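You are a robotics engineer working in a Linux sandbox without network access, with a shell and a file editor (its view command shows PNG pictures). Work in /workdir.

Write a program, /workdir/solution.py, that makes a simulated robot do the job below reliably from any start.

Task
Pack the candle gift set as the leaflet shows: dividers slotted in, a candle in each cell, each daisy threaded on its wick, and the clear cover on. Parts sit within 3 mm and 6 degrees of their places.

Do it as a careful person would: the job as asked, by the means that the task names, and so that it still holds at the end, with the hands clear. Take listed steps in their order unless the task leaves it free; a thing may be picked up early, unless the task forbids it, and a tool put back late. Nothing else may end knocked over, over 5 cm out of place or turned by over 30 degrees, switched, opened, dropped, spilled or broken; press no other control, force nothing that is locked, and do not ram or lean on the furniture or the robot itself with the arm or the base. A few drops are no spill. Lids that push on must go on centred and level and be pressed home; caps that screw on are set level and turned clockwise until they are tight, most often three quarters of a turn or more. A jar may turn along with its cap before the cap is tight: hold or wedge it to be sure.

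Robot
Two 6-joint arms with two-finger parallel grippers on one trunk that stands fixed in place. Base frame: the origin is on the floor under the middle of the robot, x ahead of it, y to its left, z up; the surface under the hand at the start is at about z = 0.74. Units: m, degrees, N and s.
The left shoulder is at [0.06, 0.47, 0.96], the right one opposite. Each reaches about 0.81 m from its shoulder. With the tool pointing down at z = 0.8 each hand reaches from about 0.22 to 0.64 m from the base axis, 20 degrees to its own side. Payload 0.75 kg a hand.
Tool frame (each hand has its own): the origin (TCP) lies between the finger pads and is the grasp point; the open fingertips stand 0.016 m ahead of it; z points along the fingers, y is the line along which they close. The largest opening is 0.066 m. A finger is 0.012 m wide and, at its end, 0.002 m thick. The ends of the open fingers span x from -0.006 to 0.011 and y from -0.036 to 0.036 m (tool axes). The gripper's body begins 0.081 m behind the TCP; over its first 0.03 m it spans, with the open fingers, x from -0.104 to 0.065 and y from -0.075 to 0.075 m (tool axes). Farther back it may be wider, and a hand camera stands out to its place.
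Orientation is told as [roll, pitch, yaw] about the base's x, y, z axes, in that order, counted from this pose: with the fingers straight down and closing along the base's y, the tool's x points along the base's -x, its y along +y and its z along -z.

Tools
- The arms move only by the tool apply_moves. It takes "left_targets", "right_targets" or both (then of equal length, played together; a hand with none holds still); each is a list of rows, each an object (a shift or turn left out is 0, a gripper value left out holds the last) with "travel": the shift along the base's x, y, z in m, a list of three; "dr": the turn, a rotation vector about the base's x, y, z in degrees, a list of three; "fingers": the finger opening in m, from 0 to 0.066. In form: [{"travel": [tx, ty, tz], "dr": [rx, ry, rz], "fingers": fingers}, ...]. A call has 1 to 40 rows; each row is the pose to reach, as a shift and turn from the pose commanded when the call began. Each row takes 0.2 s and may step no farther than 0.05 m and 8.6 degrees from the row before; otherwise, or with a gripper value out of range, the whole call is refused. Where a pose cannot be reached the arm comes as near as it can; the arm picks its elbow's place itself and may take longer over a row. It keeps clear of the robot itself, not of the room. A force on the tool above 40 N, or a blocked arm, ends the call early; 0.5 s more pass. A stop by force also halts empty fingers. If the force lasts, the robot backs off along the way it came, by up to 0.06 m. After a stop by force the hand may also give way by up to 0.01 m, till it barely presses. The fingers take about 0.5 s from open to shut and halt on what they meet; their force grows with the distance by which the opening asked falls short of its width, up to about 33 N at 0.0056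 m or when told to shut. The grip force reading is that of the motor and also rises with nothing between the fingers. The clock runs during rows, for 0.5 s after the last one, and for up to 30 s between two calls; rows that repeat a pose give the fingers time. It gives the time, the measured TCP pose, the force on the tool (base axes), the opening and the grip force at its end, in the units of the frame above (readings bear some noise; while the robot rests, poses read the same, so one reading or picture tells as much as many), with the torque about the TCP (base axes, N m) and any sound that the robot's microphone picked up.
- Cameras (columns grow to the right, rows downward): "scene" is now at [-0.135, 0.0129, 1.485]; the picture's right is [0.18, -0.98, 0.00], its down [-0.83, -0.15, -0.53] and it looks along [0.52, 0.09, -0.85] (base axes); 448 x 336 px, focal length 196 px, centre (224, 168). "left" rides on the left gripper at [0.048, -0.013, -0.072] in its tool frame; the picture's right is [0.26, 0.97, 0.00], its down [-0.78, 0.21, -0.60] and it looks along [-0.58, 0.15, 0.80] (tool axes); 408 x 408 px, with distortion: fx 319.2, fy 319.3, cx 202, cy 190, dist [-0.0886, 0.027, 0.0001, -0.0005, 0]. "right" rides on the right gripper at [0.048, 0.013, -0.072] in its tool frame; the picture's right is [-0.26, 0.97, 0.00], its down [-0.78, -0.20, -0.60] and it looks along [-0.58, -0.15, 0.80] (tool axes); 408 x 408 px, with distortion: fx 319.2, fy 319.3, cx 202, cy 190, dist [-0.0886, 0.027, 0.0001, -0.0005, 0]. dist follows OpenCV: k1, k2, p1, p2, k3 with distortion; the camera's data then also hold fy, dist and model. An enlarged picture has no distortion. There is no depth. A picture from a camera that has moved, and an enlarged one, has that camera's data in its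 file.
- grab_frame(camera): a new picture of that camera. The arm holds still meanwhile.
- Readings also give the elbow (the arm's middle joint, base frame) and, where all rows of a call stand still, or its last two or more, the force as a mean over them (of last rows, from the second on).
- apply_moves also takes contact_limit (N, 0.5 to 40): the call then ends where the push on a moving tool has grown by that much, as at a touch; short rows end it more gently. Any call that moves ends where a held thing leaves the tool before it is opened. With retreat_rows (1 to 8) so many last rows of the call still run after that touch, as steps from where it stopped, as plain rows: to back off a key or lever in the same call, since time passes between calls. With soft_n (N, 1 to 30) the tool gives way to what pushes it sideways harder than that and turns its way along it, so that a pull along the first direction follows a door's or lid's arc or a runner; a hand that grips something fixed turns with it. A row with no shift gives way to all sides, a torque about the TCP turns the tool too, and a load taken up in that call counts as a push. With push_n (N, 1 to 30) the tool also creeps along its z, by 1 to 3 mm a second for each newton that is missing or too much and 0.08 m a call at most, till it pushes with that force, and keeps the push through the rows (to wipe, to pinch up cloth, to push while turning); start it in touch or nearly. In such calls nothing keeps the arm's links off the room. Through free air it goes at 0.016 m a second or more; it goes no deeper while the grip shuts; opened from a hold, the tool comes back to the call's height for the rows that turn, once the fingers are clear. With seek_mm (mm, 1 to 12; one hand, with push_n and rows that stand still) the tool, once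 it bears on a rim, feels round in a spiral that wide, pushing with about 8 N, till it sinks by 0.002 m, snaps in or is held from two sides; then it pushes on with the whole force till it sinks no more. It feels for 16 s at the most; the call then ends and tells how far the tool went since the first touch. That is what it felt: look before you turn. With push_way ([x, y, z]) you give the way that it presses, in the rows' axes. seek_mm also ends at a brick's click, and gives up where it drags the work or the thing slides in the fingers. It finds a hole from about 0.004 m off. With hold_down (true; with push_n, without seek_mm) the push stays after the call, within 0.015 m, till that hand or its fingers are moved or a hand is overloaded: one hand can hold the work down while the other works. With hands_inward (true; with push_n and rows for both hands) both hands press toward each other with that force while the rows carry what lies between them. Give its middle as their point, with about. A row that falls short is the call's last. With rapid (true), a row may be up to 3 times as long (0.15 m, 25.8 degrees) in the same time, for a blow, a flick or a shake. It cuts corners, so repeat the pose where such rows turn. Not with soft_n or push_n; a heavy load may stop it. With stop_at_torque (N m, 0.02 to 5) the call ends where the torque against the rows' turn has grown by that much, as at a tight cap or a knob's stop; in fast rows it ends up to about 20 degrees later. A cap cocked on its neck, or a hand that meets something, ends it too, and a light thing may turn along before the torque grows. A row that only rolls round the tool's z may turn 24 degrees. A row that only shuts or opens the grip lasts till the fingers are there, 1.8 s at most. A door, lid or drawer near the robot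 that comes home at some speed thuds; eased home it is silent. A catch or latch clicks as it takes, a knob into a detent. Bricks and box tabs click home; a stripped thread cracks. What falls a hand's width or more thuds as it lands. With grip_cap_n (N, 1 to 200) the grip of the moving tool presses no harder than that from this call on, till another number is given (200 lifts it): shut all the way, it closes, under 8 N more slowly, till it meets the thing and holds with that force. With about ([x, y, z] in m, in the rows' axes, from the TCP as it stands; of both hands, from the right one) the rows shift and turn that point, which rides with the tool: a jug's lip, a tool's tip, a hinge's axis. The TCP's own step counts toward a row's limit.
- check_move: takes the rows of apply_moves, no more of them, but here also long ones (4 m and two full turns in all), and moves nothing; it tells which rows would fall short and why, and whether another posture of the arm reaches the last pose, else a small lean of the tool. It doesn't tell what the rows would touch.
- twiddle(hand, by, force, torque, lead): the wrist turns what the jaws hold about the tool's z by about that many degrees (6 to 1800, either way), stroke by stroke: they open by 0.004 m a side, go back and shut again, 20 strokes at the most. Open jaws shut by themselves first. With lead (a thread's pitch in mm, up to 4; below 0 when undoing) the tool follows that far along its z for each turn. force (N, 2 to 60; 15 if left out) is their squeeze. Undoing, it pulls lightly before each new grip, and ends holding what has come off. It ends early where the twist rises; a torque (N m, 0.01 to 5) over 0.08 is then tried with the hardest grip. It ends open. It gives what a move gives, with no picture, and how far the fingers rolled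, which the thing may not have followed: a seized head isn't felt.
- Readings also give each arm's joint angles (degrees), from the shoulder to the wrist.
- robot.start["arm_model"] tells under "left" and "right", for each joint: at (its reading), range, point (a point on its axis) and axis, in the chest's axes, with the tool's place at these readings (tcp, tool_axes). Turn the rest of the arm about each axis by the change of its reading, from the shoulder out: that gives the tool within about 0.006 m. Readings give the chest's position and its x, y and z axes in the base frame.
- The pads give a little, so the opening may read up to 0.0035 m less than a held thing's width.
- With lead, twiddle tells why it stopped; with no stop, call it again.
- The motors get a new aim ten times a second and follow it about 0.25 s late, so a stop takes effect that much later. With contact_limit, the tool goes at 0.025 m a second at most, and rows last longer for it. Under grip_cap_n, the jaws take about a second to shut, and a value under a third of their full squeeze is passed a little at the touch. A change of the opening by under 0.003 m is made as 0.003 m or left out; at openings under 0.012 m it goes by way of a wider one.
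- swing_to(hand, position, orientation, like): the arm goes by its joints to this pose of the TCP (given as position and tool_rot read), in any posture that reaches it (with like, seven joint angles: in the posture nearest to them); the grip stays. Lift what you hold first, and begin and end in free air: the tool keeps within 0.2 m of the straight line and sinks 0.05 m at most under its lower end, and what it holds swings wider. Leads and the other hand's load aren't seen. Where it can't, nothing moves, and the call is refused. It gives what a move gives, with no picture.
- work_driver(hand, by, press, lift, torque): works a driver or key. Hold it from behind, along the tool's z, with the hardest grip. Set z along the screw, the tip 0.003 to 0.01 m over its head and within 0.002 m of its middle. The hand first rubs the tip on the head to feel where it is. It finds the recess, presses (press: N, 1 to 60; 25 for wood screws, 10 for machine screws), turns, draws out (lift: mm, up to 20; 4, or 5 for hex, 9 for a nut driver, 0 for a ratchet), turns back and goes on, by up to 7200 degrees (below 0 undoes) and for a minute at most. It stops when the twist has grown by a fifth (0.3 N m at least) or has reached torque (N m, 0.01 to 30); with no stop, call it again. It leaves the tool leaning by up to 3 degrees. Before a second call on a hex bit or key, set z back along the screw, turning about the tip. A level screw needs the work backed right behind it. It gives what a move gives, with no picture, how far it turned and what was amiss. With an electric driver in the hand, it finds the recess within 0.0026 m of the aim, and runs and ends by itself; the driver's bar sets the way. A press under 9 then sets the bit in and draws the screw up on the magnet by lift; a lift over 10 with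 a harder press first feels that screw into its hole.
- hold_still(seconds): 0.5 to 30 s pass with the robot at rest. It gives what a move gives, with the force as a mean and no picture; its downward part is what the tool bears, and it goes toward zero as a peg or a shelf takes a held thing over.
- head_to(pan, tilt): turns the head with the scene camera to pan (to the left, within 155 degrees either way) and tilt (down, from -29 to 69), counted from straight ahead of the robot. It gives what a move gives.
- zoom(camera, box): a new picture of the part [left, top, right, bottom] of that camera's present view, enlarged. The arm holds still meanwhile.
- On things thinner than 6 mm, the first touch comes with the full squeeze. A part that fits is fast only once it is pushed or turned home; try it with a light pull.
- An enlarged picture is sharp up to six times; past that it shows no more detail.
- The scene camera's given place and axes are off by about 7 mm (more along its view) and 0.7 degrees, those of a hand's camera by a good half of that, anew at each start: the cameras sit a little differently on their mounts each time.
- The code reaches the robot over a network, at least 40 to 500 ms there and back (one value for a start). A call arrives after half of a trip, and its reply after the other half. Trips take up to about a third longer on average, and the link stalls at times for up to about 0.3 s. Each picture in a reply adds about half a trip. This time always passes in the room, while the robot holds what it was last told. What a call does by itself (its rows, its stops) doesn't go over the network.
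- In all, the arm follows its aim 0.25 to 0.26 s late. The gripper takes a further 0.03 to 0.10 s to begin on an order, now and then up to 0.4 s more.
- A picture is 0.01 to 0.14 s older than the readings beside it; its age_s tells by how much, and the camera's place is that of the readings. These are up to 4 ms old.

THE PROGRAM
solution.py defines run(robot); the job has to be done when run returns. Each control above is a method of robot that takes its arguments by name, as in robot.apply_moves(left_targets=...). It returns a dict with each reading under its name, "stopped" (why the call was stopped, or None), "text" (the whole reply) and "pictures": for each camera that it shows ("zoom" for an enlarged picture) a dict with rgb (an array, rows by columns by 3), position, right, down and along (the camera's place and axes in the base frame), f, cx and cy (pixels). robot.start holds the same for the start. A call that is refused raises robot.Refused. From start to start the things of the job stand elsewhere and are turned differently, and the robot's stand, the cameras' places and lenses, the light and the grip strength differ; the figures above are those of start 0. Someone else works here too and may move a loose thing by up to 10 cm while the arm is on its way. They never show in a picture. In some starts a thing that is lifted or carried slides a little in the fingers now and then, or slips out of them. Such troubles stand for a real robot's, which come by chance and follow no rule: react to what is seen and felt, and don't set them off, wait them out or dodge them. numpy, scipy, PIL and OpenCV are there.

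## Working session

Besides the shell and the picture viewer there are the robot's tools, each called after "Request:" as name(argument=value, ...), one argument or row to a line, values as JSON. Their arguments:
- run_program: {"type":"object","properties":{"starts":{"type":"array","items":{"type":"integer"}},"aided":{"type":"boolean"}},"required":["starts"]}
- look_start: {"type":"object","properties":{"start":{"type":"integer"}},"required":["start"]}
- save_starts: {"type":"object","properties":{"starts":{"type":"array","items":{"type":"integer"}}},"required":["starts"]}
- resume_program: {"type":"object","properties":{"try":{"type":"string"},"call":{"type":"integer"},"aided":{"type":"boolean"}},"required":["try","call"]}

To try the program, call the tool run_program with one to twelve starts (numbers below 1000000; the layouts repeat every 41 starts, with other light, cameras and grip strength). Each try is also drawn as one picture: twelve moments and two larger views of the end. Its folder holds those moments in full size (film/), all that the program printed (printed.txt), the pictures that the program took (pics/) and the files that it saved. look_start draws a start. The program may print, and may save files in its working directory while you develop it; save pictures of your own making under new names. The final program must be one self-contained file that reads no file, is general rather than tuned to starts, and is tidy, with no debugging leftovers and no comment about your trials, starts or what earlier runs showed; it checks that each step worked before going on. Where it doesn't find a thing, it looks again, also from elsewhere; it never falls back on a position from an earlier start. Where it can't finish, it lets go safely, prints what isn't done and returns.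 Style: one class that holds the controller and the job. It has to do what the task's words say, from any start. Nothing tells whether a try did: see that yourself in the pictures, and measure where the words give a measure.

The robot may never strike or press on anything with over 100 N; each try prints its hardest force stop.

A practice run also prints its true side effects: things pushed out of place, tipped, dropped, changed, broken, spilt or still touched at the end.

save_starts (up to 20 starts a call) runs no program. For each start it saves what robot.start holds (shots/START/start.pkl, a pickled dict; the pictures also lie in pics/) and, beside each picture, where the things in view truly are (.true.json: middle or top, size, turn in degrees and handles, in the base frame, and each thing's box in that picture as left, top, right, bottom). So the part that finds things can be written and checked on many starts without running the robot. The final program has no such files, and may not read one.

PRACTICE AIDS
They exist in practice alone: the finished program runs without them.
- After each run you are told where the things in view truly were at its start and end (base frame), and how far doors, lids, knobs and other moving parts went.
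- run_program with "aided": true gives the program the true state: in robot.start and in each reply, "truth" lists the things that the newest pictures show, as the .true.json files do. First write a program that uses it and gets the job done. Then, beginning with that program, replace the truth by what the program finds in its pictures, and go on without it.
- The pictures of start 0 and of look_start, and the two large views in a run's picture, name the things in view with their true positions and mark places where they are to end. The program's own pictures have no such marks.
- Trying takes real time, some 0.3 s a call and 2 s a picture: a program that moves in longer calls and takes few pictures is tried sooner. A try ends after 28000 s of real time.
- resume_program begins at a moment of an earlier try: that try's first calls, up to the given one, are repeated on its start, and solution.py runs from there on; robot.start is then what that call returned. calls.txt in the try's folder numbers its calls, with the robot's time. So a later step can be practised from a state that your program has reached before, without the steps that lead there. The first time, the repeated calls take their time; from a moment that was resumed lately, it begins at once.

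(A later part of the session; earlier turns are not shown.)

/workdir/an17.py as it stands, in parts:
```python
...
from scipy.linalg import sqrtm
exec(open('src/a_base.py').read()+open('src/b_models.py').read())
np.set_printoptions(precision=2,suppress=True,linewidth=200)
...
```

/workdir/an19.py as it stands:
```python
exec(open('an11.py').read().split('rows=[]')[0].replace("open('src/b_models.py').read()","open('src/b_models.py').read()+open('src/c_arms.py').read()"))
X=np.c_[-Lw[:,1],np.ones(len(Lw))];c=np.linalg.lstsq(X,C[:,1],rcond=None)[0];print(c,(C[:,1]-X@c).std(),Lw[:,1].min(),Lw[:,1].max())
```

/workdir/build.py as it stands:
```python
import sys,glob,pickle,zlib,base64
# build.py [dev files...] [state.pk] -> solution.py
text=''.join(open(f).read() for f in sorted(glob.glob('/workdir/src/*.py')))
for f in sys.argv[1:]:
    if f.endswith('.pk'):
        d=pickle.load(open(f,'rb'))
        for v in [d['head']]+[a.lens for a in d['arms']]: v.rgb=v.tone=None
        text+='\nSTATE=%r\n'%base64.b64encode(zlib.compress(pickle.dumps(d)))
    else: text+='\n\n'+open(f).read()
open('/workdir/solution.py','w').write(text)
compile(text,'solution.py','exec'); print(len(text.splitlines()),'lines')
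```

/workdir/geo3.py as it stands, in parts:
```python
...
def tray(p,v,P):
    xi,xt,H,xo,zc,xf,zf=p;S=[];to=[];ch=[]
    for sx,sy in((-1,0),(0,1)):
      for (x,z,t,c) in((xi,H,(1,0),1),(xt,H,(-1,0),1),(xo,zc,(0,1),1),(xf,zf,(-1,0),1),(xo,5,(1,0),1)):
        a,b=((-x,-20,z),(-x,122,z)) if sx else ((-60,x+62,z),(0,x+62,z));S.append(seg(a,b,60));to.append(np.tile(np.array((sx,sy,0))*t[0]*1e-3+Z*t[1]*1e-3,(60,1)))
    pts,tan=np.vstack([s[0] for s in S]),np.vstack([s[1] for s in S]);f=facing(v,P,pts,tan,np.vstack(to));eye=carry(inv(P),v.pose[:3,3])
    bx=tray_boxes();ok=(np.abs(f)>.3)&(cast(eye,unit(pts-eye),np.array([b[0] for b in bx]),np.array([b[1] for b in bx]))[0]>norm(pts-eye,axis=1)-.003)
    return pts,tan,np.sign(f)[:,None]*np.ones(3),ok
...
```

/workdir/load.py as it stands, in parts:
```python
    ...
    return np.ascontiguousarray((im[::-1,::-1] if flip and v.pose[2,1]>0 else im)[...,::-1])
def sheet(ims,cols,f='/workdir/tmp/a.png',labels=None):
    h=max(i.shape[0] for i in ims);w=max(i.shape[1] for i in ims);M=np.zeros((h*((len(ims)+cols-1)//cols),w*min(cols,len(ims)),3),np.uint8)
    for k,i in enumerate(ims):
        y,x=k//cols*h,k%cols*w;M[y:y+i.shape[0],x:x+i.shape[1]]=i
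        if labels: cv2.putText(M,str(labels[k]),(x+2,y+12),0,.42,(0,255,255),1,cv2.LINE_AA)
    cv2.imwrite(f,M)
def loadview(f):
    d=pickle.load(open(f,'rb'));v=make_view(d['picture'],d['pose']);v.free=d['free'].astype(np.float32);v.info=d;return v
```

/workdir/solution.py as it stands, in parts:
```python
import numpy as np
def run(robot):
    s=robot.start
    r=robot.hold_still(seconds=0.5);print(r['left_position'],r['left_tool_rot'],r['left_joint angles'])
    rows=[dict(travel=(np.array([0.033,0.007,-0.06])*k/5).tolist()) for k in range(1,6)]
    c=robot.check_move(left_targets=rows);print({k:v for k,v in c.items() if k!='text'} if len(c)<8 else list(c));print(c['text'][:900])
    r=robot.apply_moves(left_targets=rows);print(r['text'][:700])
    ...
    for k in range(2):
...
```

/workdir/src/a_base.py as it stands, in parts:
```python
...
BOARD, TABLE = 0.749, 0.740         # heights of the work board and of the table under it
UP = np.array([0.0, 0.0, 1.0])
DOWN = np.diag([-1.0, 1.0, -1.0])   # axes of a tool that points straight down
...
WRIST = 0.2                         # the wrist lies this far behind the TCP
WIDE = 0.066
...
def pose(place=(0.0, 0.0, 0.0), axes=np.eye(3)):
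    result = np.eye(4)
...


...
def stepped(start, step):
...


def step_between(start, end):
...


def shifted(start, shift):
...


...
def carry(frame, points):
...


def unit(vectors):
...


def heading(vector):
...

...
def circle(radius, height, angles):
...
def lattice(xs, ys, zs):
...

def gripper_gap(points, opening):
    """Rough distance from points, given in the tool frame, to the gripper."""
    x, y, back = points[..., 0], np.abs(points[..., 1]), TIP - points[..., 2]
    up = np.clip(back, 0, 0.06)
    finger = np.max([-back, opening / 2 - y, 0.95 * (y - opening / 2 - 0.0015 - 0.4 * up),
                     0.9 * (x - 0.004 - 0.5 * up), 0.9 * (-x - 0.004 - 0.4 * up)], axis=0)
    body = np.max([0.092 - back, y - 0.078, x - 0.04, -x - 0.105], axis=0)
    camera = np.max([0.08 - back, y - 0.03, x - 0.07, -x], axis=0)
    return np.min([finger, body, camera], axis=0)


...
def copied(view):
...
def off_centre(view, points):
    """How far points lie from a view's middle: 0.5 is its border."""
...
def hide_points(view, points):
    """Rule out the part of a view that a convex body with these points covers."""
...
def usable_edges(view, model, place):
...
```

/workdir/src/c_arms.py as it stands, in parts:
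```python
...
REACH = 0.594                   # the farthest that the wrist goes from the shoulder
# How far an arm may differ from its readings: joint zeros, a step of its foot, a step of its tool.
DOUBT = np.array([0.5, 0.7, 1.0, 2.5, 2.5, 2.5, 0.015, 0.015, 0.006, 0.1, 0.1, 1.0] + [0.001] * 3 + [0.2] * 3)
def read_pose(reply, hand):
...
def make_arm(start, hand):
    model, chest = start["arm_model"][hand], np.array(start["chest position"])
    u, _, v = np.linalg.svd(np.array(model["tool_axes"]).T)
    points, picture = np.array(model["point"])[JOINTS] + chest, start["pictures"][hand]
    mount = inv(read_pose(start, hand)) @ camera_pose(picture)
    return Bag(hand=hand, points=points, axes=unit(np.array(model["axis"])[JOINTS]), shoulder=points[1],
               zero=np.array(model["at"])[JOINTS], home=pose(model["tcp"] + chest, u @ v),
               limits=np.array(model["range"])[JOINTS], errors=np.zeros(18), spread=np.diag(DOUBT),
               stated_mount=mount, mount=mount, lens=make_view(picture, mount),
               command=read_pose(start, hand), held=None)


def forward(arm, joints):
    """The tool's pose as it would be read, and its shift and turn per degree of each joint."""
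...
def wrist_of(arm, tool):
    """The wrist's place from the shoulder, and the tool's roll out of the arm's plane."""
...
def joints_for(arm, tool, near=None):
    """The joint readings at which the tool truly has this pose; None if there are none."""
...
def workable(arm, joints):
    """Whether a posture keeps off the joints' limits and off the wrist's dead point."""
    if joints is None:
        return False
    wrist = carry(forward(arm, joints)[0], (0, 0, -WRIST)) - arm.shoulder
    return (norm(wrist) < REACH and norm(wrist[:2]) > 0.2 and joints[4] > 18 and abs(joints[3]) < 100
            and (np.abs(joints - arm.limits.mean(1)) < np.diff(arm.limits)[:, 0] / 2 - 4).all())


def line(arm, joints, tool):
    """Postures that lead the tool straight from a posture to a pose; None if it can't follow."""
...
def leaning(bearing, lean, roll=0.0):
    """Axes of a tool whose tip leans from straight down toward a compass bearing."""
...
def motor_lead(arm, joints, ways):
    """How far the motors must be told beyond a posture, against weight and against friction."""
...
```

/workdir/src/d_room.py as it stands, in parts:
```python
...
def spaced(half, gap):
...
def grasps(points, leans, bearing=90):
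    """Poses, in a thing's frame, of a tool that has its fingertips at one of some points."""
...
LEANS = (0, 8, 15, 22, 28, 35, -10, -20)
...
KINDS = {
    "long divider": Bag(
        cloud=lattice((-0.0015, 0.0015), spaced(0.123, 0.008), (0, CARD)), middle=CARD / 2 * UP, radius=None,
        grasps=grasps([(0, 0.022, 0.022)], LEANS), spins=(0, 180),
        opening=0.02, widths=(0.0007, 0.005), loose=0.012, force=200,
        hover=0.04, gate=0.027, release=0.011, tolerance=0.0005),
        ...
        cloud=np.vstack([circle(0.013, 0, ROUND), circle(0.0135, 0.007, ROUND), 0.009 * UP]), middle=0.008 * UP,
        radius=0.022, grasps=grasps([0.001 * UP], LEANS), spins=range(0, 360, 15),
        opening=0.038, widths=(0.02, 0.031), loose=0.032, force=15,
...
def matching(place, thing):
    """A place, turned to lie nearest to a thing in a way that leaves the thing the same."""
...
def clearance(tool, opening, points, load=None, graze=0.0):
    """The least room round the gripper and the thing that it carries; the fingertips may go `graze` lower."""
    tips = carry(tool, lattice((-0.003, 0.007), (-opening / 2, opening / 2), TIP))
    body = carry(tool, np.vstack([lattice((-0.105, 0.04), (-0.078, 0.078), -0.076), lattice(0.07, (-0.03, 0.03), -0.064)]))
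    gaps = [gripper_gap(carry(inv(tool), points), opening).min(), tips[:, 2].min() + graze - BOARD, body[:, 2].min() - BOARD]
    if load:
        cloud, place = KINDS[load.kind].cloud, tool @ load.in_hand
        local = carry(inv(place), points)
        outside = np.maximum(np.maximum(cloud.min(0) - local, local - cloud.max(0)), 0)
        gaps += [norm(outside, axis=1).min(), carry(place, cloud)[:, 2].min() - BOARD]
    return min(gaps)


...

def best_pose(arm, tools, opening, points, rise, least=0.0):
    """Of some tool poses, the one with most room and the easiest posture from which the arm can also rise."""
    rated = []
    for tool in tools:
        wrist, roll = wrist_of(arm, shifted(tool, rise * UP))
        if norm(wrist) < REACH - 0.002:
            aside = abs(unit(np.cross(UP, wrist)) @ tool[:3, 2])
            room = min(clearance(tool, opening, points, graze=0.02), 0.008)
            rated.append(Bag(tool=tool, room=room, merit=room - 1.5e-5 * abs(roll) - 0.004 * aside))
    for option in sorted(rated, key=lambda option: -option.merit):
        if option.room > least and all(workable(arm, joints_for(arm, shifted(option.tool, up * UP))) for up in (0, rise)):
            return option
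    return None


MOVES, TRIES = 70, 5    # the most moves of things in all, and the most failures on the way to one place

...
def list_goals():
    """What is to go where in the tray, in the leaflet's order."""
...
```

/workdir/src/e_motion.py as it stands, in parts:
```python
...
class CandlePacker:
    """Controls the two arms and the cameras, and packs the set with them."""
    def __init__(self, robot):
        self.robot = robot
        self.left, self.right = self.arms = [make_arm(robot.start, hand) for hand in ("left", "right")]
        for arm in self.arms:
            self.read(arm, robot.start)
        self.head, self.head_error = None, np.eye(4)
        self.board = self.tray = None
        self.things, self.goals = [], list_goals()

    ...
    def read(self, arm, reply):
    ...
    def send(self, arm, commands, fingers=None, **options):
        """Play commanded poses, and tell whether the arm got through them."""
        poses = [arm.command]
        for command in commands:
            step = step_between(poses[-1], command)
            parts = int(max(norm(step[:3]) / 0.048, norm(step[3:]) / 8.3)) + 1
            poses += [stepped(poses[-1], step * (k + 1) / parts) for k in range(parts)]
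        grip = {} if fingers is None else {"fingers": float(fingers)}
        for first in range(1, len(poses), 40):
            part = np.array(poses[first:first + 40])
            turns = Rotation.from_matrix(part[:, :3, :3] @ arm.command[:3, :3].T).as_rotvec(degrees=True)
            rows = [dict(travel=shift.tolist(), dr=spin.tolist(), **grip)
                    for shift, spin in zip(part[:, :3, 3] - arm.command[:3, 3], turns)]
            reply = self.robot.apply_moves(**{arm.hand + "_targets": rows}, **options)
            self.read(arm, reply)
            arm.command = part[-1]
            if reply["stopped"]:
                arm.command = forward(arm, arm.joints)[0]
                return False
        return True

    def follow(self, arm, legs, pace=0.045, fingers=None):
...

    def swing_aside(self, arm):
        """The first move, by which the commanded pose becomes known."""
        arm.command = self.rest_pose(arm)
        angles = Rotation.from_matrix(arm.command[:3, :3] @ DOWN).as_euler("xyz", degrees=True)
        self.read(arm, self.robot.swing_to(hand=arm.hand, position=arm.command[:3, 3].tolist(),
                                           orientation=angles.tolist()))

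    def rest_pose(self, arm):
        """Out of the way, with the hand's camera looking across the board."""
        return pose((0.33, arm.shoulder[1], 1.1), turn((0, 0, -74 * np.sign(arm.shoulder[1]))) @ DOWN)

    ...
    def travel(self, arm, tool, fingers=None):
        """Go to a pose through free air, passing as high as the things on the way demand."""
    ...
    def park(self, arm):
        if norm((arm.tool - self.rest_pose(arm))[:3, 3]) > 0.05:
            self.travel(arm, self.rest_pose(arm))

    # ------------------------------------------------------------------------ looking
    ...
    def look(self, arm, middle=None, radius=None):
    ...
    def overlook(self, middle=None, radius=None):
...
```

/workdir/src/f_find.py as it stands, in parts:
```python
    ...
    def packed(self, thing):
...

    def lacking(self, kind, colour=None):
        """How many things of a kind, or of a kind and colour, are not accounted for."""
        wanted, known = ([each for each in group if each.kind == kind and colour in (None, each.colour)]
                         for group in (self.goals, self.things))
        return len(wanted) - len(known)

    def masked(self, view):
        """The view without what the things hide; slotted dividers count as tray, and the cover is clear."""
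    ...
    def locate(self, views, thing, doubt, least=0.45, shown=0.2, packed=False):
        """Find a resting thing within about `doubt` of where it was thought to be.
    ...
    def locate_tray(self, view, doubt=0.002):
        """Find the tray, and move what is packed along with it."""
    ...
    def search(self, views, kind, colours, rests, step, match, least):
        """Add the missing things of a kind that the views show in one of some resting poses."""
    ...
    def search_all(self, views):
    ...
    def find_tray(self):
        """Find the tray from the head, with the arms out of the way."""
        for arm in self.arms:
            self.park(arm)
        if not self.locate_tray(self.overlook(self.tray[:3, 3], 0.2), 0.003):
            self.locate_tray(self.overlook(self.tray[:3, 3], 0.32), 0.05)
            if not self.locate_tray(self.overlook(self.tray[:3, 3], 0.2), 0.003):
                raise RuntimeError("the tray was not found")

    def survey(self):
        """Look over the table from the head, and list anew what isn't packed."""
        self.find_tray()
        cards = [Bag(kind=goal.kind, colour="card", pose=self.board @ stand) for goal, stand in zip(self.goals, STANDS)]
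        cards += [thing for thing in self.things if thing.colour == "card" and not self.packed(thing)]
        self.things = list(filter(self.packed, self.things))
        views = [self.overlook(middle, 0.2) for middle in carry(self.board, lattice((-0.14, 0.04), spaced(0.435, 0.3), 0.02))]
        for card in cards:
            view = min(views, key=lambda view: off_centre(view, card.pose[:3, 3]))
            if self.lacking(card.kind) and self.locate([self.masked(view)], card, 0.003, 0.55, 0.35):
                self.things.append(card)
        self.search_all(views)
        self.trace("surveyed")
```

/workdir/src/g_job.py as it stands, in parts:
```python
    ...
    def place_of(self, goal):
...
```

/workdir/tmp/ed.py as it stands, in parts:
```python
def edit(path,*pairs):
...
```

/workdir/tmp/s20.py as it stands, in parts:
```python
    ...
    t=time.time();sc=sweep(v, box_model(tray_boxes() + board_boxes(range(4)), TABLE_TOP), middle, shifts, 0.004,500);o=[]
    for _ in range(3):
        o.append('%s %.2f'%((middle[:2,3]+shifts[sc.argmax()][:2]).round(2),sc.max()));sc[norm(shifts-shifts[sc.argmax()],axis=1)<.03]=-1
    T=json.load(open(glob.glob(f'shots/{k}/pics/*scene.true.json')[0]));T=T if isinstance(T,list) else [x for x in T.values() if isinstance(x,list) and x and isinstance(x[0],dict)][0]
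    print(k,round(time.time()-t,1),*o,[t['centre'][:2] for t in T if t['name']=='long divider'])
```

```bash
cd /workdir; cat > dev/t34.py <<'E'
import pickle
def run(robot):
    s=CandlePacker(robot);out=[];rng=np.random.default_rng(1)
    for arm in s.arms: s.swing_aside(arm)
    arm=s.left
    arm.command=pose((0.36,0.3,0.9),DOWN);robot.swing_to(hand='left',position=[.36,.3,.9],orientation=[0,0,0])
    while len(out)<700:
        p=np.array([rng.uniform(.2,.4),rng.uniform(-.05,.7),rng.uniform(.75,.95)])
        tool=pose(p,leaning(heading(p-arm.shoulder)+rng.uniform(-70,70),rng.uniform(-30,70),rng.uniform(-150,150)))
        j=joints_for(arm,tool)
        if not workable(arm,j) or (wrist_of(arm,tool)[0][0]>.24 and rng.random()<.8): continue
        st=step_between(arm.command,tool);rows=[]
        for k in (1/3,2/3,1):
            q=stepped(arm.command,st*k);rows.append(dict(travel=(q[:3,3]-arm.command[:3,3]).tolist(),dr=Rotation.from_matrix(q[:3,:3]@arm.command[:3,:3].T).as_rotvec(degrees=True).tolist()))
        r=robot.check_move(left_targets=rows);out.append((tool,j,r['text']))
    print([k for k in r if k!='truth']);pickle.dump((out,arm.shoulder),open('chk.pk','wb'))
E
python3 build.py dev/t34.py
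```

```text
1558 lines
```

Request:
run_program(
  starts=[6],
  aided=true,
)

```text
start 6: the program ran to its end; ended at 49 s after 703 calls; force stops 0; side effects: none; picture: runs/034_start6/film.png
truly, at the start (base frame, m): long divider middle [0.406, 0.18, 0.766], turned -90.0 degrees; short divider middle [0.365, 0.335, 0.766], turned -90.0 degrees; short divider middle [0.365, 0.18, 0.766], turned -90.0 degrees; short divider middle [0.365, 0.025, 0.766], turned -90.0 degrees; ivory tulip candle middle [0.567, -0.036, 0.783], turned 87.0 degrees; orange wax daisy middle [0.288, 0.327, 0.751], turned 93.0 degrees; ivory tulip candle middle [0.503, -0.096, 0.783], turned -165.0 degrees; teal wax daisy middle [0.411, 0.389, 0.753], turned 176.0 degrees; ivory tulip candle middle [0.638, -0.249, 0.759], turned -148.0 degrees; pink wax daisy middle [0.331, -0.041, 0.753], turned -25.0 degrees; lilac tulip candle middle [0.404, -0.195, 0.783], turned -2.0 degrees; lilac tulip candle middle [0.406, -0.111, 0.783], turned -51.0 degrees; ivory tulip candle middle [0.605, -0.109, 0.783], turned 147.0 degrees; pink wax daisy middle [0.305, 0.192, 0.753], turned -54.0 degrees; ivory tulip candle middle [0.41, -0.033, 0.783], turned -68.0 degrees; teal wax daisy middle [0.337, -0.124, 0.753], turned 131.0 degrees
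truly, at the end (base frame, m): long divider middle [0.406, 0.18, 0.766], turned -90.0 degrees; short divider middle [0.365, 0.335, 0.766], turned -90.0 degrees; short divider middle [0.365, 0.18, 0.766], turned -90.0 degrees; short divider middle [0.365, 0.025, 0.766], turned -90.0 degrees; ivory tulip candle middle [0.567, -0.036, 0.783], turned 87.0 degrees; orange wax daisy middle [0.288, 0.327, 0.751], turned 93.0 degrees; ivory tulip candle middle [0.503, -0.096, 0.783], turned -165.0 degrees; teal wax daisy middle [0.411, 0.389, 0.753], turned 176.0 degrees; ivory tulip candle middle [0.638, -0.249, 0.759], turned -148.0 degrees; pink wax daisy middle [0.331, -0.041, 0.753], turned -25.0 degrees; lilac tulip candle middle [0.404, -0.195, 0.783], turned -2.0 degrees; lilac tulip candle middle [0.406, -0.111, 0.783], turned -51.0 degrees; ivory tulip candle middle [0.605, -0.109, 0.783], turned 147.0 degrees; pink wax daisy middle [0.305, 0.192, 0.753], turned -54.0 degrees; ivory tulip candle middle [0.41, -0.033, 0.783], turned -68.0 degrees; teal wax daisy middle [0.337, -0.124, 0.753], turned 131.0 degrees
['stopped', 'text', 'every row is in reach', 'pictures']
```

```bash
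cd /workdir; cat > tmp/t.py <<'E'
exec(open('load.py').read())
import re,collections
out,sh=pickle.load(open('runs/034_start6/chk.pk','rb'))
print(collections.Counter(re.sub(r'[\d.]+','#',t)[:110] for _,_,t in out).most_common(6))
bad=np.array([bool(re.search(r'row 3[^)]*body',t)) or bool(re.search(r'rows? [^(]*3[^(]*\(.*body',t)) for _,_,t in out])
print(bad.sum())
W=np.array([carry(T,(0,0,-WRIST)) for T,_,_ in out]);P=np.array([T[:3,3] for T,_,_ in out]);J=np.array([j for _,j,_ in out])
M=np.full((500,1200,3),255,np.uint8)
for k,(A,n) in enumerate(((W,'wrist'),(P,'tcp'))):
    for p,b in zip(A,bad): cv2.circle(M,(int(k*600+(0.75-p[1])*700),int((0.65-p[0])*700)),3,(0,0,255) if b else (0,160,0),-1)
    for x in (.1,.2,.3): cv2.line(M,(k*600,int((.65-x)*700)),(k*600+590,int((.65-x)*700)),(0,0,0));cv2.putText(M,str(x),(k*600,int((.65-x)*700)),0,.5,(0,0,0))
    cv2.circle(M,(int(k*600+(0.75-sh[1])*700),int((0.65-sh[0])*700)),6,(0,0,0),-1)
cv2.imwrite('tmp/a.png',M)
for T,j,t in [o for o,b in zip(out,bad) if b][:25]: print(T[:3,3],carry(T,(0,0,-WRIST)),carry(T,(0.06,0,-.08)),carry(T,(-.1,0,-.09)),j.round(),re.findall('short by [\d.]+',t)[-1])
E
python3 tmp/t.py
```

```text
[('every row is in reach', 580), ('left hand would fall short: row # (row #: joint # at its end (# is at the shoulder); short by # m and # degree', 53), ("left hand would fall short: row # (row #: the arm would meet the robot's body; short by # m and # degrees; no ", 49), ('left hand would fall short: row #, # (row #: joint # at its end (# is at the shoulder); short by # m and # deg', 14), ("left hand would fall short: row #, # (row #: the arm can't take that pose from this posture; short by # m and ", 2), ("left hand would fall short: row #, # (row #: the arm would meet the robot's body; short by # m and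 # degrees; ", 1)]
51
[0.23 0.33 0.78] [0.24 0.33 0.98] [0.25 0.27 0.86] [0.21 0.43 0.87] [ 38.   7. 147.   3.  27. 137.] short by 0.009
[ 0.23 -0.03  0.76] [ 0.12 -0.02  0.93] [0.23 0.01 0.85] [ 0.12 -0.09  0.8 ] [ 83.  48.  82. -45.  52. -28.] short by 0.122
[0.23 0.21 0.77] [0.21 0.22 0.97] [0.19 0.26 0.84] [0.28 0.14 0.87] [ 58.  17. 134.  -7.  22.  10.] short by 0.021
[0.24 0.3  0.82] [0.16 0.28 1.  ] [0.21 0.35 0.9 ] [0.19 0.19 0.88] [ 64.   2. 149. -48.  36.   4.] short by 0.009
[0.22 0.3  0.77] [0.22 0.31 0.97] [0.27 0.34 0.85] [0.14 0.24 0.86] [ 46.  10. 147.  -1.  21. -93.] short by 0.029
[0.21 0.06 0.81] [0.21 0.1  1.  ] [0.16 0.11 0.88] [0.29 0.02 0.91] [ 68.  24. 109.  10.  35.  27.] short by 0.018
[0.22 0.22 0.79] [0.28 0.34 0.94] [0.27 0.22 0.88] [0.22 0.35 0.81] [ 30.  20. 140.  73.  46.  69.] short by 0.004
[ 0.22 -0.01  0.76] [ 0.21 -0.02  0.96] [ 0.15 -0.02  0.83] [0.31 0.   0.85] [73. 47. 76. -4. 59. 84.] short by 0.037
[0.21 0.31 0.77] [0.27 0.26 0.95] [0.22 0.23 0.83] [0.24 0.38 0.87] [ 45.  20. 133.   4.  48. 128.] short by 0.03
[0.22 0.05 0.84] [0.19 0.07 1.03] [ 0.19 -0.    0.92] [0.23 0.15 0.92] [ 72.  25. 101.  -9.  47. 154.] short by 0.004
[0.26 0.   0.76] [0.22 0.01 0.96] [0.28 0.05 0.84] [ 0.19 -0.08  0.84] [ 70.  44.  83. -14.  49. -46.] short by 0.006
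[0.21 0.03 0.8 ] [ 0.24 -0.03  0.99] [0.17 0.03 0.89] [ 0.31 -0.03  0.86] [70. 46. 70.  1. 83. 44.] short by 0.009
[0.27 0.17 0.77] [0.17 0.17 0.94] [0.28 0.2  0.87] [0.15 0.11 0.81] [ 70.  25. 127. -64.  32. -21.] short by 0.031
[0.29 0.17 0.77] [0.13 0.14 0.9 ] [0.2  0.21 0.81] [0.25 0.07 0.85] [ 78.  35. 122. -75.  55.  78.] short by 0.019
[0.21 0.3  0.78] [0.27 0.22 0.96] [0.22 0.21 0.83] [0.26 0.35 0.89] [ 50.  23. 126.  -2.  59. 133.] short by 0.019
[0.21 0.65 0.77] [0.03 0.69 0.85] [0.13 0.61 0.81] [0.14 0.77 0.79] [-97.  41. 142.  71.  65. -82.] short by 0.035
[0.25 0.23 0.83] [0.12 0.26 0.97] [0.23 0.28 0.91] [0.13 0.17 0.85] [ 75.   8. 149. -89.  36.  17.] short by 0.017
[0.22 0.19 0.81] [0.11 0.2  0.97] [0.16 0.25 0.86] [0.19 0.1  0.91] [ 80.  14. 138. -66.  39.  66.] short by 0.041
[0.26 0.13 0.81] [0.1  0.14 0.93] [0.17 0.15 0.81] [0.24 0.1  0.94] [ 83.  28. 125. -80.  54. 129.] short by 0.032
[0.2  0.05 0.81] [0.2 0.1 1. ] [0.17 0.12 0.87] [ 0.25 -0.01  0.92] [ 69.  25. 108.   8.  34.   3.] short by 0.041
[ 0.24 -0.02  0.78] [ 0.18 -0.09  0.96] [ 0.16 -0.02  0.84] [ 0.3  -0.09  0.88] [ 78.  58.  52. -23.  85.  60.] short by 0.023
[0.21 0.06 0.81] [ 0.2 -0.   1. ] [0.22 0.09 0.91] [ 0.19 -0.06  0.86] [ 73.  40.  81.  -9.  77. -23.] short by 0.032
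[0.23 0.6  0.75] [0.23 0.65 0.95] [0.26 0.57 0.84] [0.18 0.71 0.82] [-46.  17. 144.  19.  29.  56.] short by 0.032
[0.3  0.18 0.77] [0.19 0.21 0.94] [0.29 0.24 0.85] [0.2  0.11 0.82] [ 63.  23. 133. -86.  26.  17.] short by 0.007
[0.21 0.11 0.77] [0.25 0.24 0.91] [0.19 0.2  0.8 ] [0.28 0.1  0.88] [  51.   29.  131.   99.   35. -100.] short by 0.037/workdir/tmp/t.py:14: SyntaxWarning: invalid escape sequence '\d'
  for T,j,t in [o for o,b in zip(out,bad) if b][:25]: print(T[:3,3],carry(T,(0,0,-WRIST)),carry(T,(0.06,0,-.08)),carry(T,(-.1,0,-.09)),j.round(),re.findall('short by [\d.]+',t)[-1])
```

View /workdir/tmp/a.png

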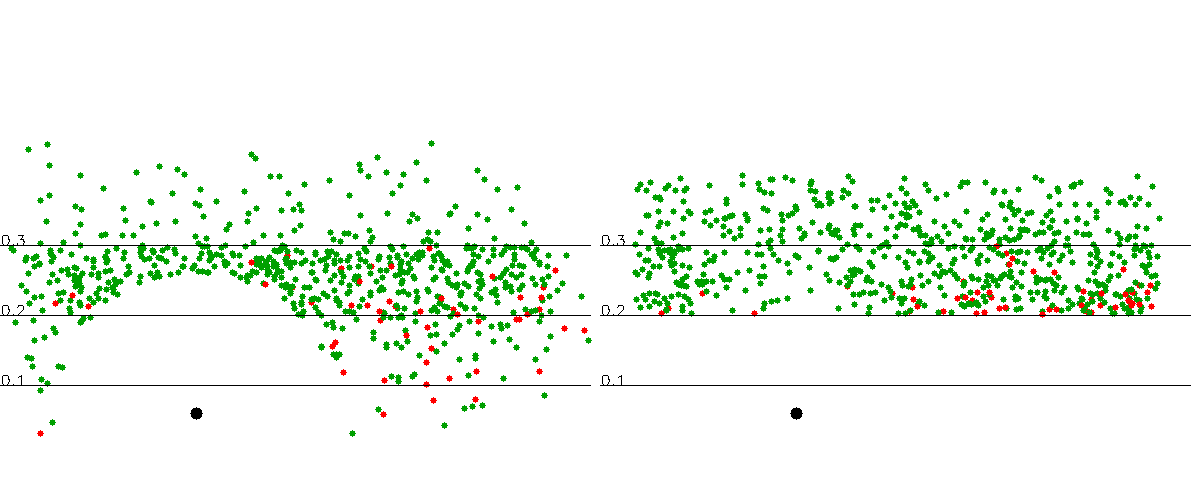

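```bash
cd /workdir; cat >> tmp/t.py <<'E'
print()
body=np.vstack([lattice((-0.105, 0.04), (-0.078, 0.078), -0.076), lattice(0.07, (-0.03, 0.03), -0.064)])
ok=np.array(['every row' in t for _,_,t in out])
for name,pts in (('body',body),('body+w',np.vstack([body,(0,0,-.2)]))):
    X=np.array([carry(T,pts)[:,0].min() for T,_,_ in out])
    print(name,np.sort(X[bad])[::-1][:12]*1e3,[(round(a,2),(X[ok]<a).sum()) for a in np.arange(.12,.23,.02)])
print(collections.Counter(re.findall(r'joint \d',t)[0] for _,_,t in out if 'joint' in t))
print(np.array([j for _,j,t in out if 'joint' in t])[:12].round())
T=pose((.28,.34,.76),np.array([[-0.82,0.46,0.33],[0.52,0.85,0.11],[-0.23,0.26,-0.94]]));print(carry(T,body)[:,0].min())
E
python3 tmp/t.py 2>&1 | tail -17
```

```text
body [173.29 170.76 161.08 160.3  154.36 152.5  150.86 150.24 149.39 147.97 147.73 147.08] [(np.float64(0.12), np.int64(35)), (np.float64(0.14), np.int64(86)), (np.float64(0.16), np.int64(160)), (np.float64(0.18), np.int64(244)), (np.float64(0.2), np.int64(313)), (np.float64(0.22), np.int64(395))]
body+w [170.76 154.36 152.5  152.32 150.86 150.24 149.39 147.97 147.73 147.08 144.47 140.85] [(np.float64(0.12), np.int64(41)), (np.float64(0.14), np.int64(93)), (np.float64(0.16), np.int64(171)), (np.float64(0.18), np.int64(257)), (np.float64(0.2), np.int64(332)), (np.float64(0.22), np.int64(413))]
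Counter({'joint 6': 66, 'joint 4': 1})
[[  62.   26.  115.  -35.   39. -141.]
 [  57.   41.   59.  -13.   97. -144.]
 [  68.   26.   89.    2.   79. -127.]
 [  70.   23.  117.   -4.   25. -128.]
 [  66.   35.  104.   44.   25. -168.]
 [  69.   30.   72.  -18.   72. -151.]
 [  53.   10.  108.   -7.   66. -153.]
 [  72.    5.  109.  -25.   59. -149.]
 [  57.   -0.  119.   -2.   67. -137.]
 [  66.   32.   89.   17.   47. -151.]
 [  64.   21.   85.   -7.   91. -146.]
 [  79.   34.  112.  -80.   68.  -90.]]
0.18624000000000002
```

```bash
cd /workdir; cat > tmp/t.py <<'E'
exec(open('load.py').read())
import re,collections
out,sh=pickle.load(open('runs/034_start6/chk.pk','rb'))
bad=np.array(['body' in t for _,_,t in out]);ok=np.array(['every row' in t for _,_,t in out])
P=np.array([T[:3,3] for T,_,_ in out])
# search a sphere chain (offset x, back, radius) against the box x<a, z<b
best=[]
for b in np.arange(.76,.95,.01):
  for pts in ([(0,0,0)],[(0,0,-.04)],[(0,0,0),(0,0,-.08)],[(0,0,-.02),(-.02,0,-.09)],[(0,0,-.0),(-.02,0,-.09),(0,0,-.15)]):
   for r2 in (0,.02,.04,.06):
    Q=np.array([carry(T,pts) for T,_,_ in out])
    for a in (0.05,.1,.15):
      D=(np.hypot(np.maximum(Q[...,0]-a,0),np.maximum(Q[...,2]-b,0))-r2*(np.arange(len(pts))>0)).min(1)
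      th=D[bad].max();best.append(((D[ok]<th).sum(),round(b,2),a,r2,round(th,3),pts))
for x in sorted(best,key=lambda x:x[0])[:8]: print(x)
d=pickle.load(open('runs/032_start6/state0430.pk','rb'));arm=d['left']
for j in ([53.5, 7.3, 153.3, -78.8, 22.2, 99.1],[ 48.08,15.05,147.14,-65.93,18.81,82.84]):
    T=forward(arm,np.array(j))[0];print(T[:3,3],carry(T,np.vstack([lattice((-0.105, 0.04), (-0.078, 0.078), -0.076), lattice(0.07, (-0.03, 0.03), -0.064)])).min(0))
E
python3 tmp/t.py
```

```text
(np.int64(29), np.float64(0.84), 0.15, 0.04, np.float64(0.065), [(0, 0, -0.02), (-0.02, 0, -0.09)])
(np.int64(33), np.float64(0.81), 0.1, 0.04, np.float64(0.121), [(0, 0, -0.02), (-0.02, 0, -0.09)])
(np.int64(34), np.float64(0.82), 0.1, 0.06, np.float64(0.097), [(0, 0, -0.02), (-0.02, 0, -0.09)])
(np.int64(35), np.float64(0.8), 0.1, 0.04, np.float64(0.128), [(0, 0, -0.02), (-0.02, 0, -0.09)])
(np.int64(35), np.float64(0.81), 0.15, 0.02, np.float64(0.088), [(0, 0, -0.02), (-0.02, 0, -0.09)])
(np.int64(35), np.float64(0.82), 0.1, 0.04, np.float64(0.117), [(0, 0, -0.02), (-0.02, 0, -0.09)])
(np.int64(37), np.float64(0.77), 0.05, 0.04, np.float64(0.185), [(0, 0, -0.02), (-0.02, 0, -0.09)])
(np.int64(37), np.float64(0.78), 0.05, 0.04, np.float64(0.18), [(0, 0, -0.02), (-0.02, 0, -0.09)])
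[0.27 0.32 0.79] [0.17 0.2  0.81]
[0.28 0.32 0.76] [0.18 0.19 0.8 ]
```

```bash
cd /workdir; cat > tmp/t.py <<'E'
exec(open('load.py').read())
class S(CandlePacker):
    def trace(s,what,*a):
        if what=='locate': s.last=a[3];s.ims.append((a[1],a[3].pose))
sheets=[]
for run in ('032_start0','032_start6','032_start17'):
    d=pickle.load(open(sorted(glob.glob(f'runs/{run}/state*'))[-1],'rb'))
    s=S.__new__(S);s.__dict__.update(d);s.ims=[]
    for f in sorted(glob.glob(f'runs/{run}/v*scene.pkl'))[-2:-1]:
        v=loadview(f);print(f,v.focal,s.locate_tray(v,0.003))
        for g in s.goals:
            if not g.thing: continue
            t=g.thing;old=t.pose;w=copied(v)
            for h in s.goals:
                if h.base is g and h.thing: hide_points(w,carry(h.thing.pose,KINDS['daisy'].cloud))
            ok=s.locate([w],t,0.002,packed=True)
            print(t.kind,t.colour,ok,'%.2f'%s.last.share,s.last.count,'was',(old-s.tray@g.place)[:3,3]*1e3,'now',(t.pose-s.tray@g.place)[:3,3]*1e3)
        im=cv2.resize(v.rgb,None,fx=2,fy=2,interpolation=cv2.INTER_CUBIC)
        for m,T in s.ims:
            for a in usable_edges(v,m,T)[1]: cv2.circle(im,tuple(((a+.5)*2-.5).round().astype(int).tolist()),0,(0,255,0),-1)
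        sheets.append(im[120:560,:,::-1])
sheet(sheets[:2],1)
E
python3 tmp/t.py
```

```text
runs/032_start0/v245_scene.pkl [1175.7 1175.7] True
long divider card True 0.86 69 was [0.29 0.35 0.47] now [ 0.05 -0.04  0.42]
short divider card True 0.98 43 was [ 0.7  -0.11  0.6 ] now [ 0.83 -0.18  0.62]
short divider card True 1.00 42 was [-0.13  0.24  0.16] now [-0.4   0.08  0.07]
short divider card True 0.97 39 was [0.78 0.48 0.09] now [0.55 0.12 0.05]
candle lilac True 0.72 66 was [-0.62 -0.36  0.21] now [ 1.03 -0.58  0.19]
candle ivory True 0.97 36 was [-1.13 -0.45  0.61] now [-1.13 -0.34  0.69]
candle ivory True 0.97 31 was [ 0.99 -0.02  1.04] now [ 0.6  -0.57  1.11]
candle ivory True 0.97 35 was [-0.19  0.62  0.62] now [-0.06  0.32  0.73]
candle ivory True 0.87 81 was [0.9  0.87 0.27] now [1.03 0.85 0.37]
candle ivory True 1.00 41 was [-1.34  0.87  1.2 ] now [-1.56  0.48  1.37]
candle ivory True 0.97 33 was [-0.92 -0.36  2.02] now [-1.63 -1.18  1.96]
candle lilac True 0.73 56 was [ 0.38 -0.51 -0.15] now [ 2.18 -0.11 -0.17]
daisy orange True 0.75 75 was [-1.67 -1.05  0.42] now [-1.23 -1.    0.38]
daisy pink True 0.86 87 was [0.58 0.21 0.34] now [0.62 0.04 0.25]
daisy teal True 0.86 86 was [0.21 0.82 0.15] now [0.77 0.69 0.14]
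daisy pink True 0.84 86 was [-1.47  0.77  0.87] now [-1.34  0.44  0.79]
daisy orange True 0.74 75 was [-0.54 -0.53  1.76] now [-0.83 -1.08  1.61]
runs/032_start6/v208_scene.pkl [1319.3 1319.3] True
long divider card True 0.73 49 was [-0.2  -0.07  0.5 ] now [-0.36  0.05  0.48]
short divider card True 0.94 31 was [-0.32  0.01  0.57] now [-0.7   0.03  0.47]
short divider card True 1.00 40 was [0.01 0.28 0.31] now [-0.36  0.15  0.1 ]
short divider card True 0.90 35 was [-0.1   0.16  0.24] now [ 0.01 -0.01  0.2 ]
candle lilac True 0.72 68 was [0.81 0.35 0.32] now [1.3  0.19 0.08]
candle ivory True 1.00 47 was [-0.43 -0.55  1.08] now [-0.85 -0.99  1.14]
candle ivory True 0.98 41 was [-1.1   0.17  0.98] now [-1.68 -0.21  1.06]
candle ivory True 1.00 44 was [ 0.48 -0.62  1.2 ] now [-0.2  -1.02  1.37]
candle ivory True 0.95 41 was [-1.76 -0.84  1.  ] now [-2.09 -1.51  1.02]
candle ivory True 1.00 48 was [-1.37  1.56  1.64] now [-2.05  0.78  1.66]
candle ivory True 0.95 61 was [-1.01  0.26  1.24] now [-1.73  0.12  1.13]
candle lilac True 0.68 19 was [0.31 0.04 0.05] now [1.27 0.65 0.21]
daisy orange True 0.73 74 was [ 0.04 -0.76  1.01] now [-0.11 -1.08  0.88]
daisy pink True 0.85 86 was [-1.16  0.33  0.73] now [-1.35  0.08  0.55]
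daisy teal True 0.92 92 was [ 0.11 -0.37  1.25] now [-0.16 -0.65  1.07]
daisy teal True 0.89 90 was [-1.11 -1.8   0.45] now [-1.05 -1.94  0.31]
daisy pink True 0.87 89 was [-0.66  1.27  1.38] now [-1.04  0.81  1.17]
runs/032_start17/v121_scene.pkl [1369.2 1369.2] True
long divider card True 0.68 64 was [0.21 0.06 0.48] now [-0.08  0.07  0.44]
short divider card True 1.00 31 was [ 0.53 -0.13  0.53] now [ 0.95 -0.11  0.58]
short divider card False 0.00 0 was [ 0.18 -0.04  0.26] now [ 0.18 -0.04  0.26]
short divider card True 1.00 34 was [0.81 0.5  0.05] now [ 0.29  0.17 -0.04]
candle lilac True 0.89 84 was [ 0.42 -0.33  0.12] now [ 1.75 -0.59 -0.01]
candle ivory True 0.97 91 was [-1.62 -1.15  0.13] now [-1.38 -1.13  0.31]
candle ivory True 0.99 93 was [ 0.41 -2.02 -0.15] now [ 0.15 -2.23 -0.1 ]
candle ivory True 0.98 92 was [ 0.36 -0.47  0.06] now [ 0.61 -0.45  0.24]
candle ivory True 1.00 94 was [-2.2   0.01  0.18] now [-2.17  0.1   0.24]
```

View /workdir/tmp/a.png

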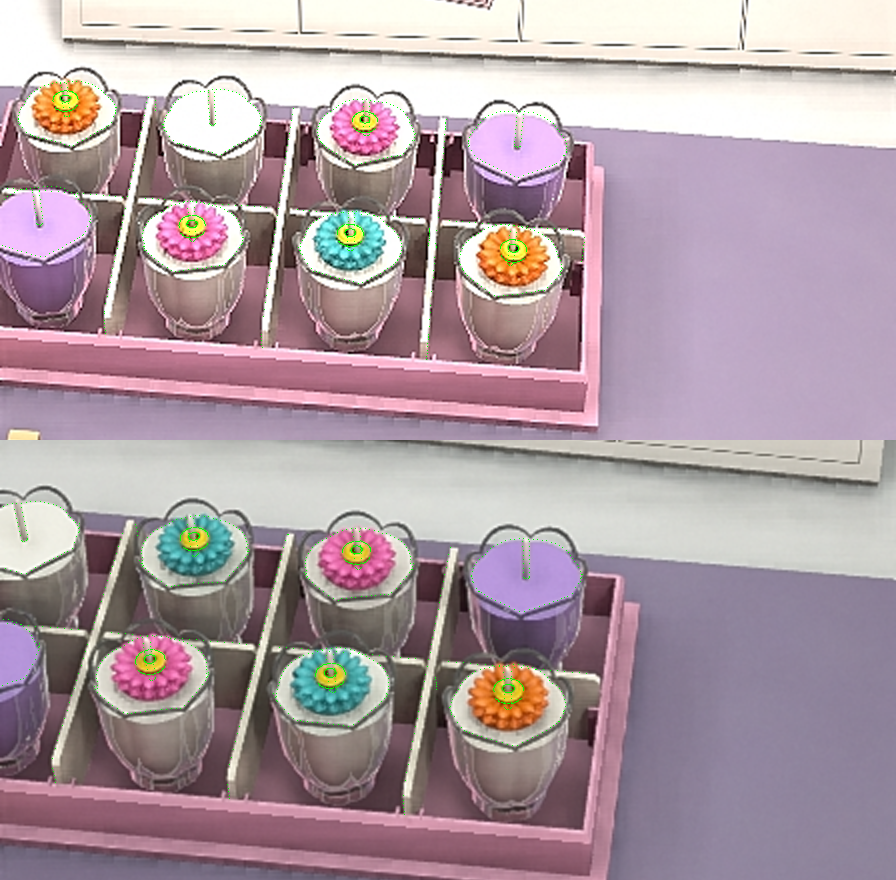

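```bash
cd /workdir; cp -r src tmp/src_032; cat tmp/ed.py; cat > tmp/e1.py <<'E'
exec(open('tmp/ed.py').read())
edit('src/a_base.py','''def gripper_gap(points, opening):''','''HULL = np.vstack([lattice((-0.105, 0.04), (-0.078, 0.078), -0.076), lattice(0.07, (-0.03, 0.03), -0.064)])


def gripper_gap(points, opening):''')
edit('src/c_arms.py','''    """Whether a posture keeps off the joints' limits and off the wrist's dead point."""
    if joints is None:
        return False
    wrist = carry(forward(arm, joints)[0], (0, 0, -WRIST)) - arm.shoulder
    return (norm(wrist) < REACH and norm(wrist[:2]) > 0.2 and joints[4] > 18 and abs(joints[3]) < 100
''','''    """Whether a posture keeps off the trunk, off the joints' limits and off the wrist's dead point."""
    if joints is None:
        return False
    tool = forward(arm, joints)[0]
    wrist = carry(tool, (0, 0, -WRIST)) - arm.shoulder
    return (norm(wrist) < REACH and norm(wrist[:2]) > 0.2 and carry(tool, HULL)[:, 0].min() > TRUNK
            and joints[4] > 18 and abs(joints[3]) < 100
''','''# How far an arm may differ''','''TRUNK = 0.185                   # the gripper's hull has to stay ahead of this x
# How far an arm may differ''','command=read_pose(start, hand), held=None)','command=read_pose(start, hand), held=None, failures=[])')
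edit('src/d_room.py','''    body = carry(tool, np.vstack([lattice((-0.105, 0.04), (-0.078, 0.078), -0.076), lattice(0.07, (-0.03, 0.03), -0.064)]))
    gaps = [gripper_gap(carry(inv(tool), points), opening).min(), tips[:, 2].min() + graze - BOARD, body[:, 2].min() - BOARD]
''','''    lowest = min(tips[:, 2].min() + graze, carry(tool, HULL)[:, 2].min())
    gaps = [gripper_gap(carry(inv(tool), points), opening).min(), lowest - BOARD]
''',('def best_pose(','MOVES, TRIES'),'''def best_pose(arm, tools, opening, points, rise, strict=True):
    """Of some tool poses, the one with most room and the easiest posture from which the arm can also rise.

    A strict choice leaves something to spare, as a thing never sits in the fingers quite as planned.
    """
    rated, (spare, least) = [], (0.008, 0.0) if strict else (0.001, -0.003)
    for tool in tools:
        wrist, roll = wrist_of(arm, shifted(tool, rise * UP))
        if norm(wrist) < REACH - spare:
            aside = abs(unit(np.cross(UP, wrist)) @ tool[:3, 2])
            room = min(clearance(tool, opening, points, graze=0.02), 0.008)
            failures = sum(norm((tool - failure) * (1, 1, 1, 15)) < 0.5 for failure in arm.failures)
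            rated.append(Bag(tool=tool, room=room, merit=room - 1.5e-5 * abs(roll) - 0.004 * aside - 0.002 * failures))
    for option in sorted(rated, key=lambda option: -option.merit):
        if option.room > least and all(workable(arm, joints_for(arm, shifted(option.tool, up * UP))) for up in (0, rise)):
            return option
    return None


''','grasps([0.001 * UP], LEANS)','grasps([0.001 * UP], LEANS + (-30,))','MOVES, TRIES = 70, 5 ','MOVES, TRIES = 70, 6 ')
edit('src/e_motion.py','''                arm.command = forward(arm, arm.joints)[0]
                return False
        return True
''','''                self.swing(arm, forward(arm, arm.joints + motor_lead(arm, arm.joints, 0))[0])
                return False
        return True

    def swing(self, arm, command):
        """Go to a pose by the joints. This makes the commanded pose known, as it isn't at first or after a stop."""
        angles = Rotation.from_matrix(command[:3, :3] @ DOWN).as_euler("xyz", degrees=True)
        arm.command = command
        for _ in range(3):
            reply = self.robot.swing_to(hand=arm.hand, position=command[:3, 3].tolist(), orientation=angles.tolist(),
                                        like=np.insert(arm.joints, 2, 0).tolist())
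            self.read(arm, reply)
            if not reply["stopped"]:
                return
''',('    def swing_aside(','    def rest_pose'),'','''        if norm((arm.tool - self.rest_pose(arm))[:3, 3]) > 0.05:
            self.travel(arm, self.rest_pose(arm))
''','''        for _ in range(2):
            if norm((arm.tool - self.rest_pose(arm))[:3, 3]) > 0.05:
                self.travel(arm, self.rest_pose(arm), None if arm.held else WIDE)
''','self.things, self.goals = [], list_goals()','self.things, self.goals, self.moves = [], list_goals(), 0')
edit('src/f_find.py',('    def survey(self):','        self.trace("surveyed")'),'''    def misplacement(self, goal, thing, views):
        """How far from its place a thing is found to sit; infinite if it isn't seen there."""
        before, place, views = thing.pose, matching(self.place_of(goal), thing), [copied(view) for view in views]
        for view, upper in product(views, self.goals):
            if upper.base is goal:
                for daisy in self.near(self.place_of(upper) if goal.thing else shifted(place, WAX * UP), "daisy", 0.06):
                    hide_points(view, carry(daisy.pose, KINDS["daisy"].cloud))
        thing.pose = place
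        if not self.locate(views, thing, 0.002, packed=True):
            thing.pose = before
            return np.inf
        return norm((thing.pose - place)[:3, 3] * (1, 1, 0.7))

    def inspect(self, view):
        """Count the candles and daisies that seem to have left their places as not packed."""
        for goal in self.goals:
            if goal.thing and goal.kind in ("candle", "daisy") and not (goal.base and not goal.base.thing):
                miss = self.misplacement(goal, goal.thing, [view])
                if miss > 0.0028:
                    self.trace("inspect", goal.kind, goal.colour, round(miss * 1e3, 1))
                    goal.thing = None

    def survey(self):
        """Check what is packed, and find the rest: where it was, anywhere on the table, or with the hands' cameras."""
        self.inspect(self.find_tray())
        known = [thing for thing in self.things if not self.packed(thing)]
        known += [Bag(kind=goal.kind, colour="card", pose=self.board @ stand) for goal, stand in zip(self.goals, STANDS)]
        self.things = list(filter(self.packed, self.things))
        middles = carry(self.board, lattice((-0.14, 0.04), spaced(0.435, 0.3), 0.02))
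        for arm in (None, *self.arms):
            if len(self.things) == len(self.goals):
                break
            views = [self.look(arm, middle, 0.2) if arm else self.overlook(middle, 0.2) for middle in middles]
            for thing in sorted(known, key=lambda thing: thing.pose[0, 3]):
                view = self.masked(min(views, key=lambda view: off_centre(view, thing.pose[:3, 3])))
                if self.lacking(thing.kind, thing.colour) and not self.near(thing.pose, thing.kind, 0.01):
                    self.things += [thing] * self.locate([view], thing, 0.002, 0.55, 0.3)
            self.search_all(views)
''','''        if not self.locate_tray(self.overlook(self.tray[:3, 3], 0.2), 0.003):
            self.locate_tray(self.overlook(self.tray[:3, 3], 0.32), 0.05)
            if not self.locate_tray(self.overlook(self.tray[:3, 3], 0.2), 0.003):
                raise RuntimeError("the tray was not found")
''','''        for _ in range(3):
            view = self.overlook(carry(self.tray, 0.03 * UP), 0.18)
            if self.locate_tray(view, 0.003):
                return view
            self.locate_tray(self.overlook(self.tray[:3, 3], 0.32), 0.05)
        raise RuntimeError("the tray was not found")
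''','"""Find the tray from the head, with the arms out of the way."""','"""Find the tray from the head, with the arms out of the way, and give the view of it."""','''    def lacking(self''','''    def near(self, place, kind, reach):
        return [thing for thing in self.things if thing.kind == kind and norm((thing.pose - place)[:3, 3]) < reach]

    def lacking(self''')
E
python3 tmp/e1.py
```

```text
def edit(path,*pairs):
    p='/workdir/'+path;s=open(p).read()
    for a,b in zip(pairs[::2],pairs[1::2]):
        if isinstance(a,tuple):
            i=s.index(a[0]);j=s.index(a[1],i) if a[1] else len(s);s=s[:i]+b+s[j:]
        else:
            assert s.count(a)==1,(path,a,s.count(a));s=s.replace(a,b)
    open(p,'w').write(s)
```

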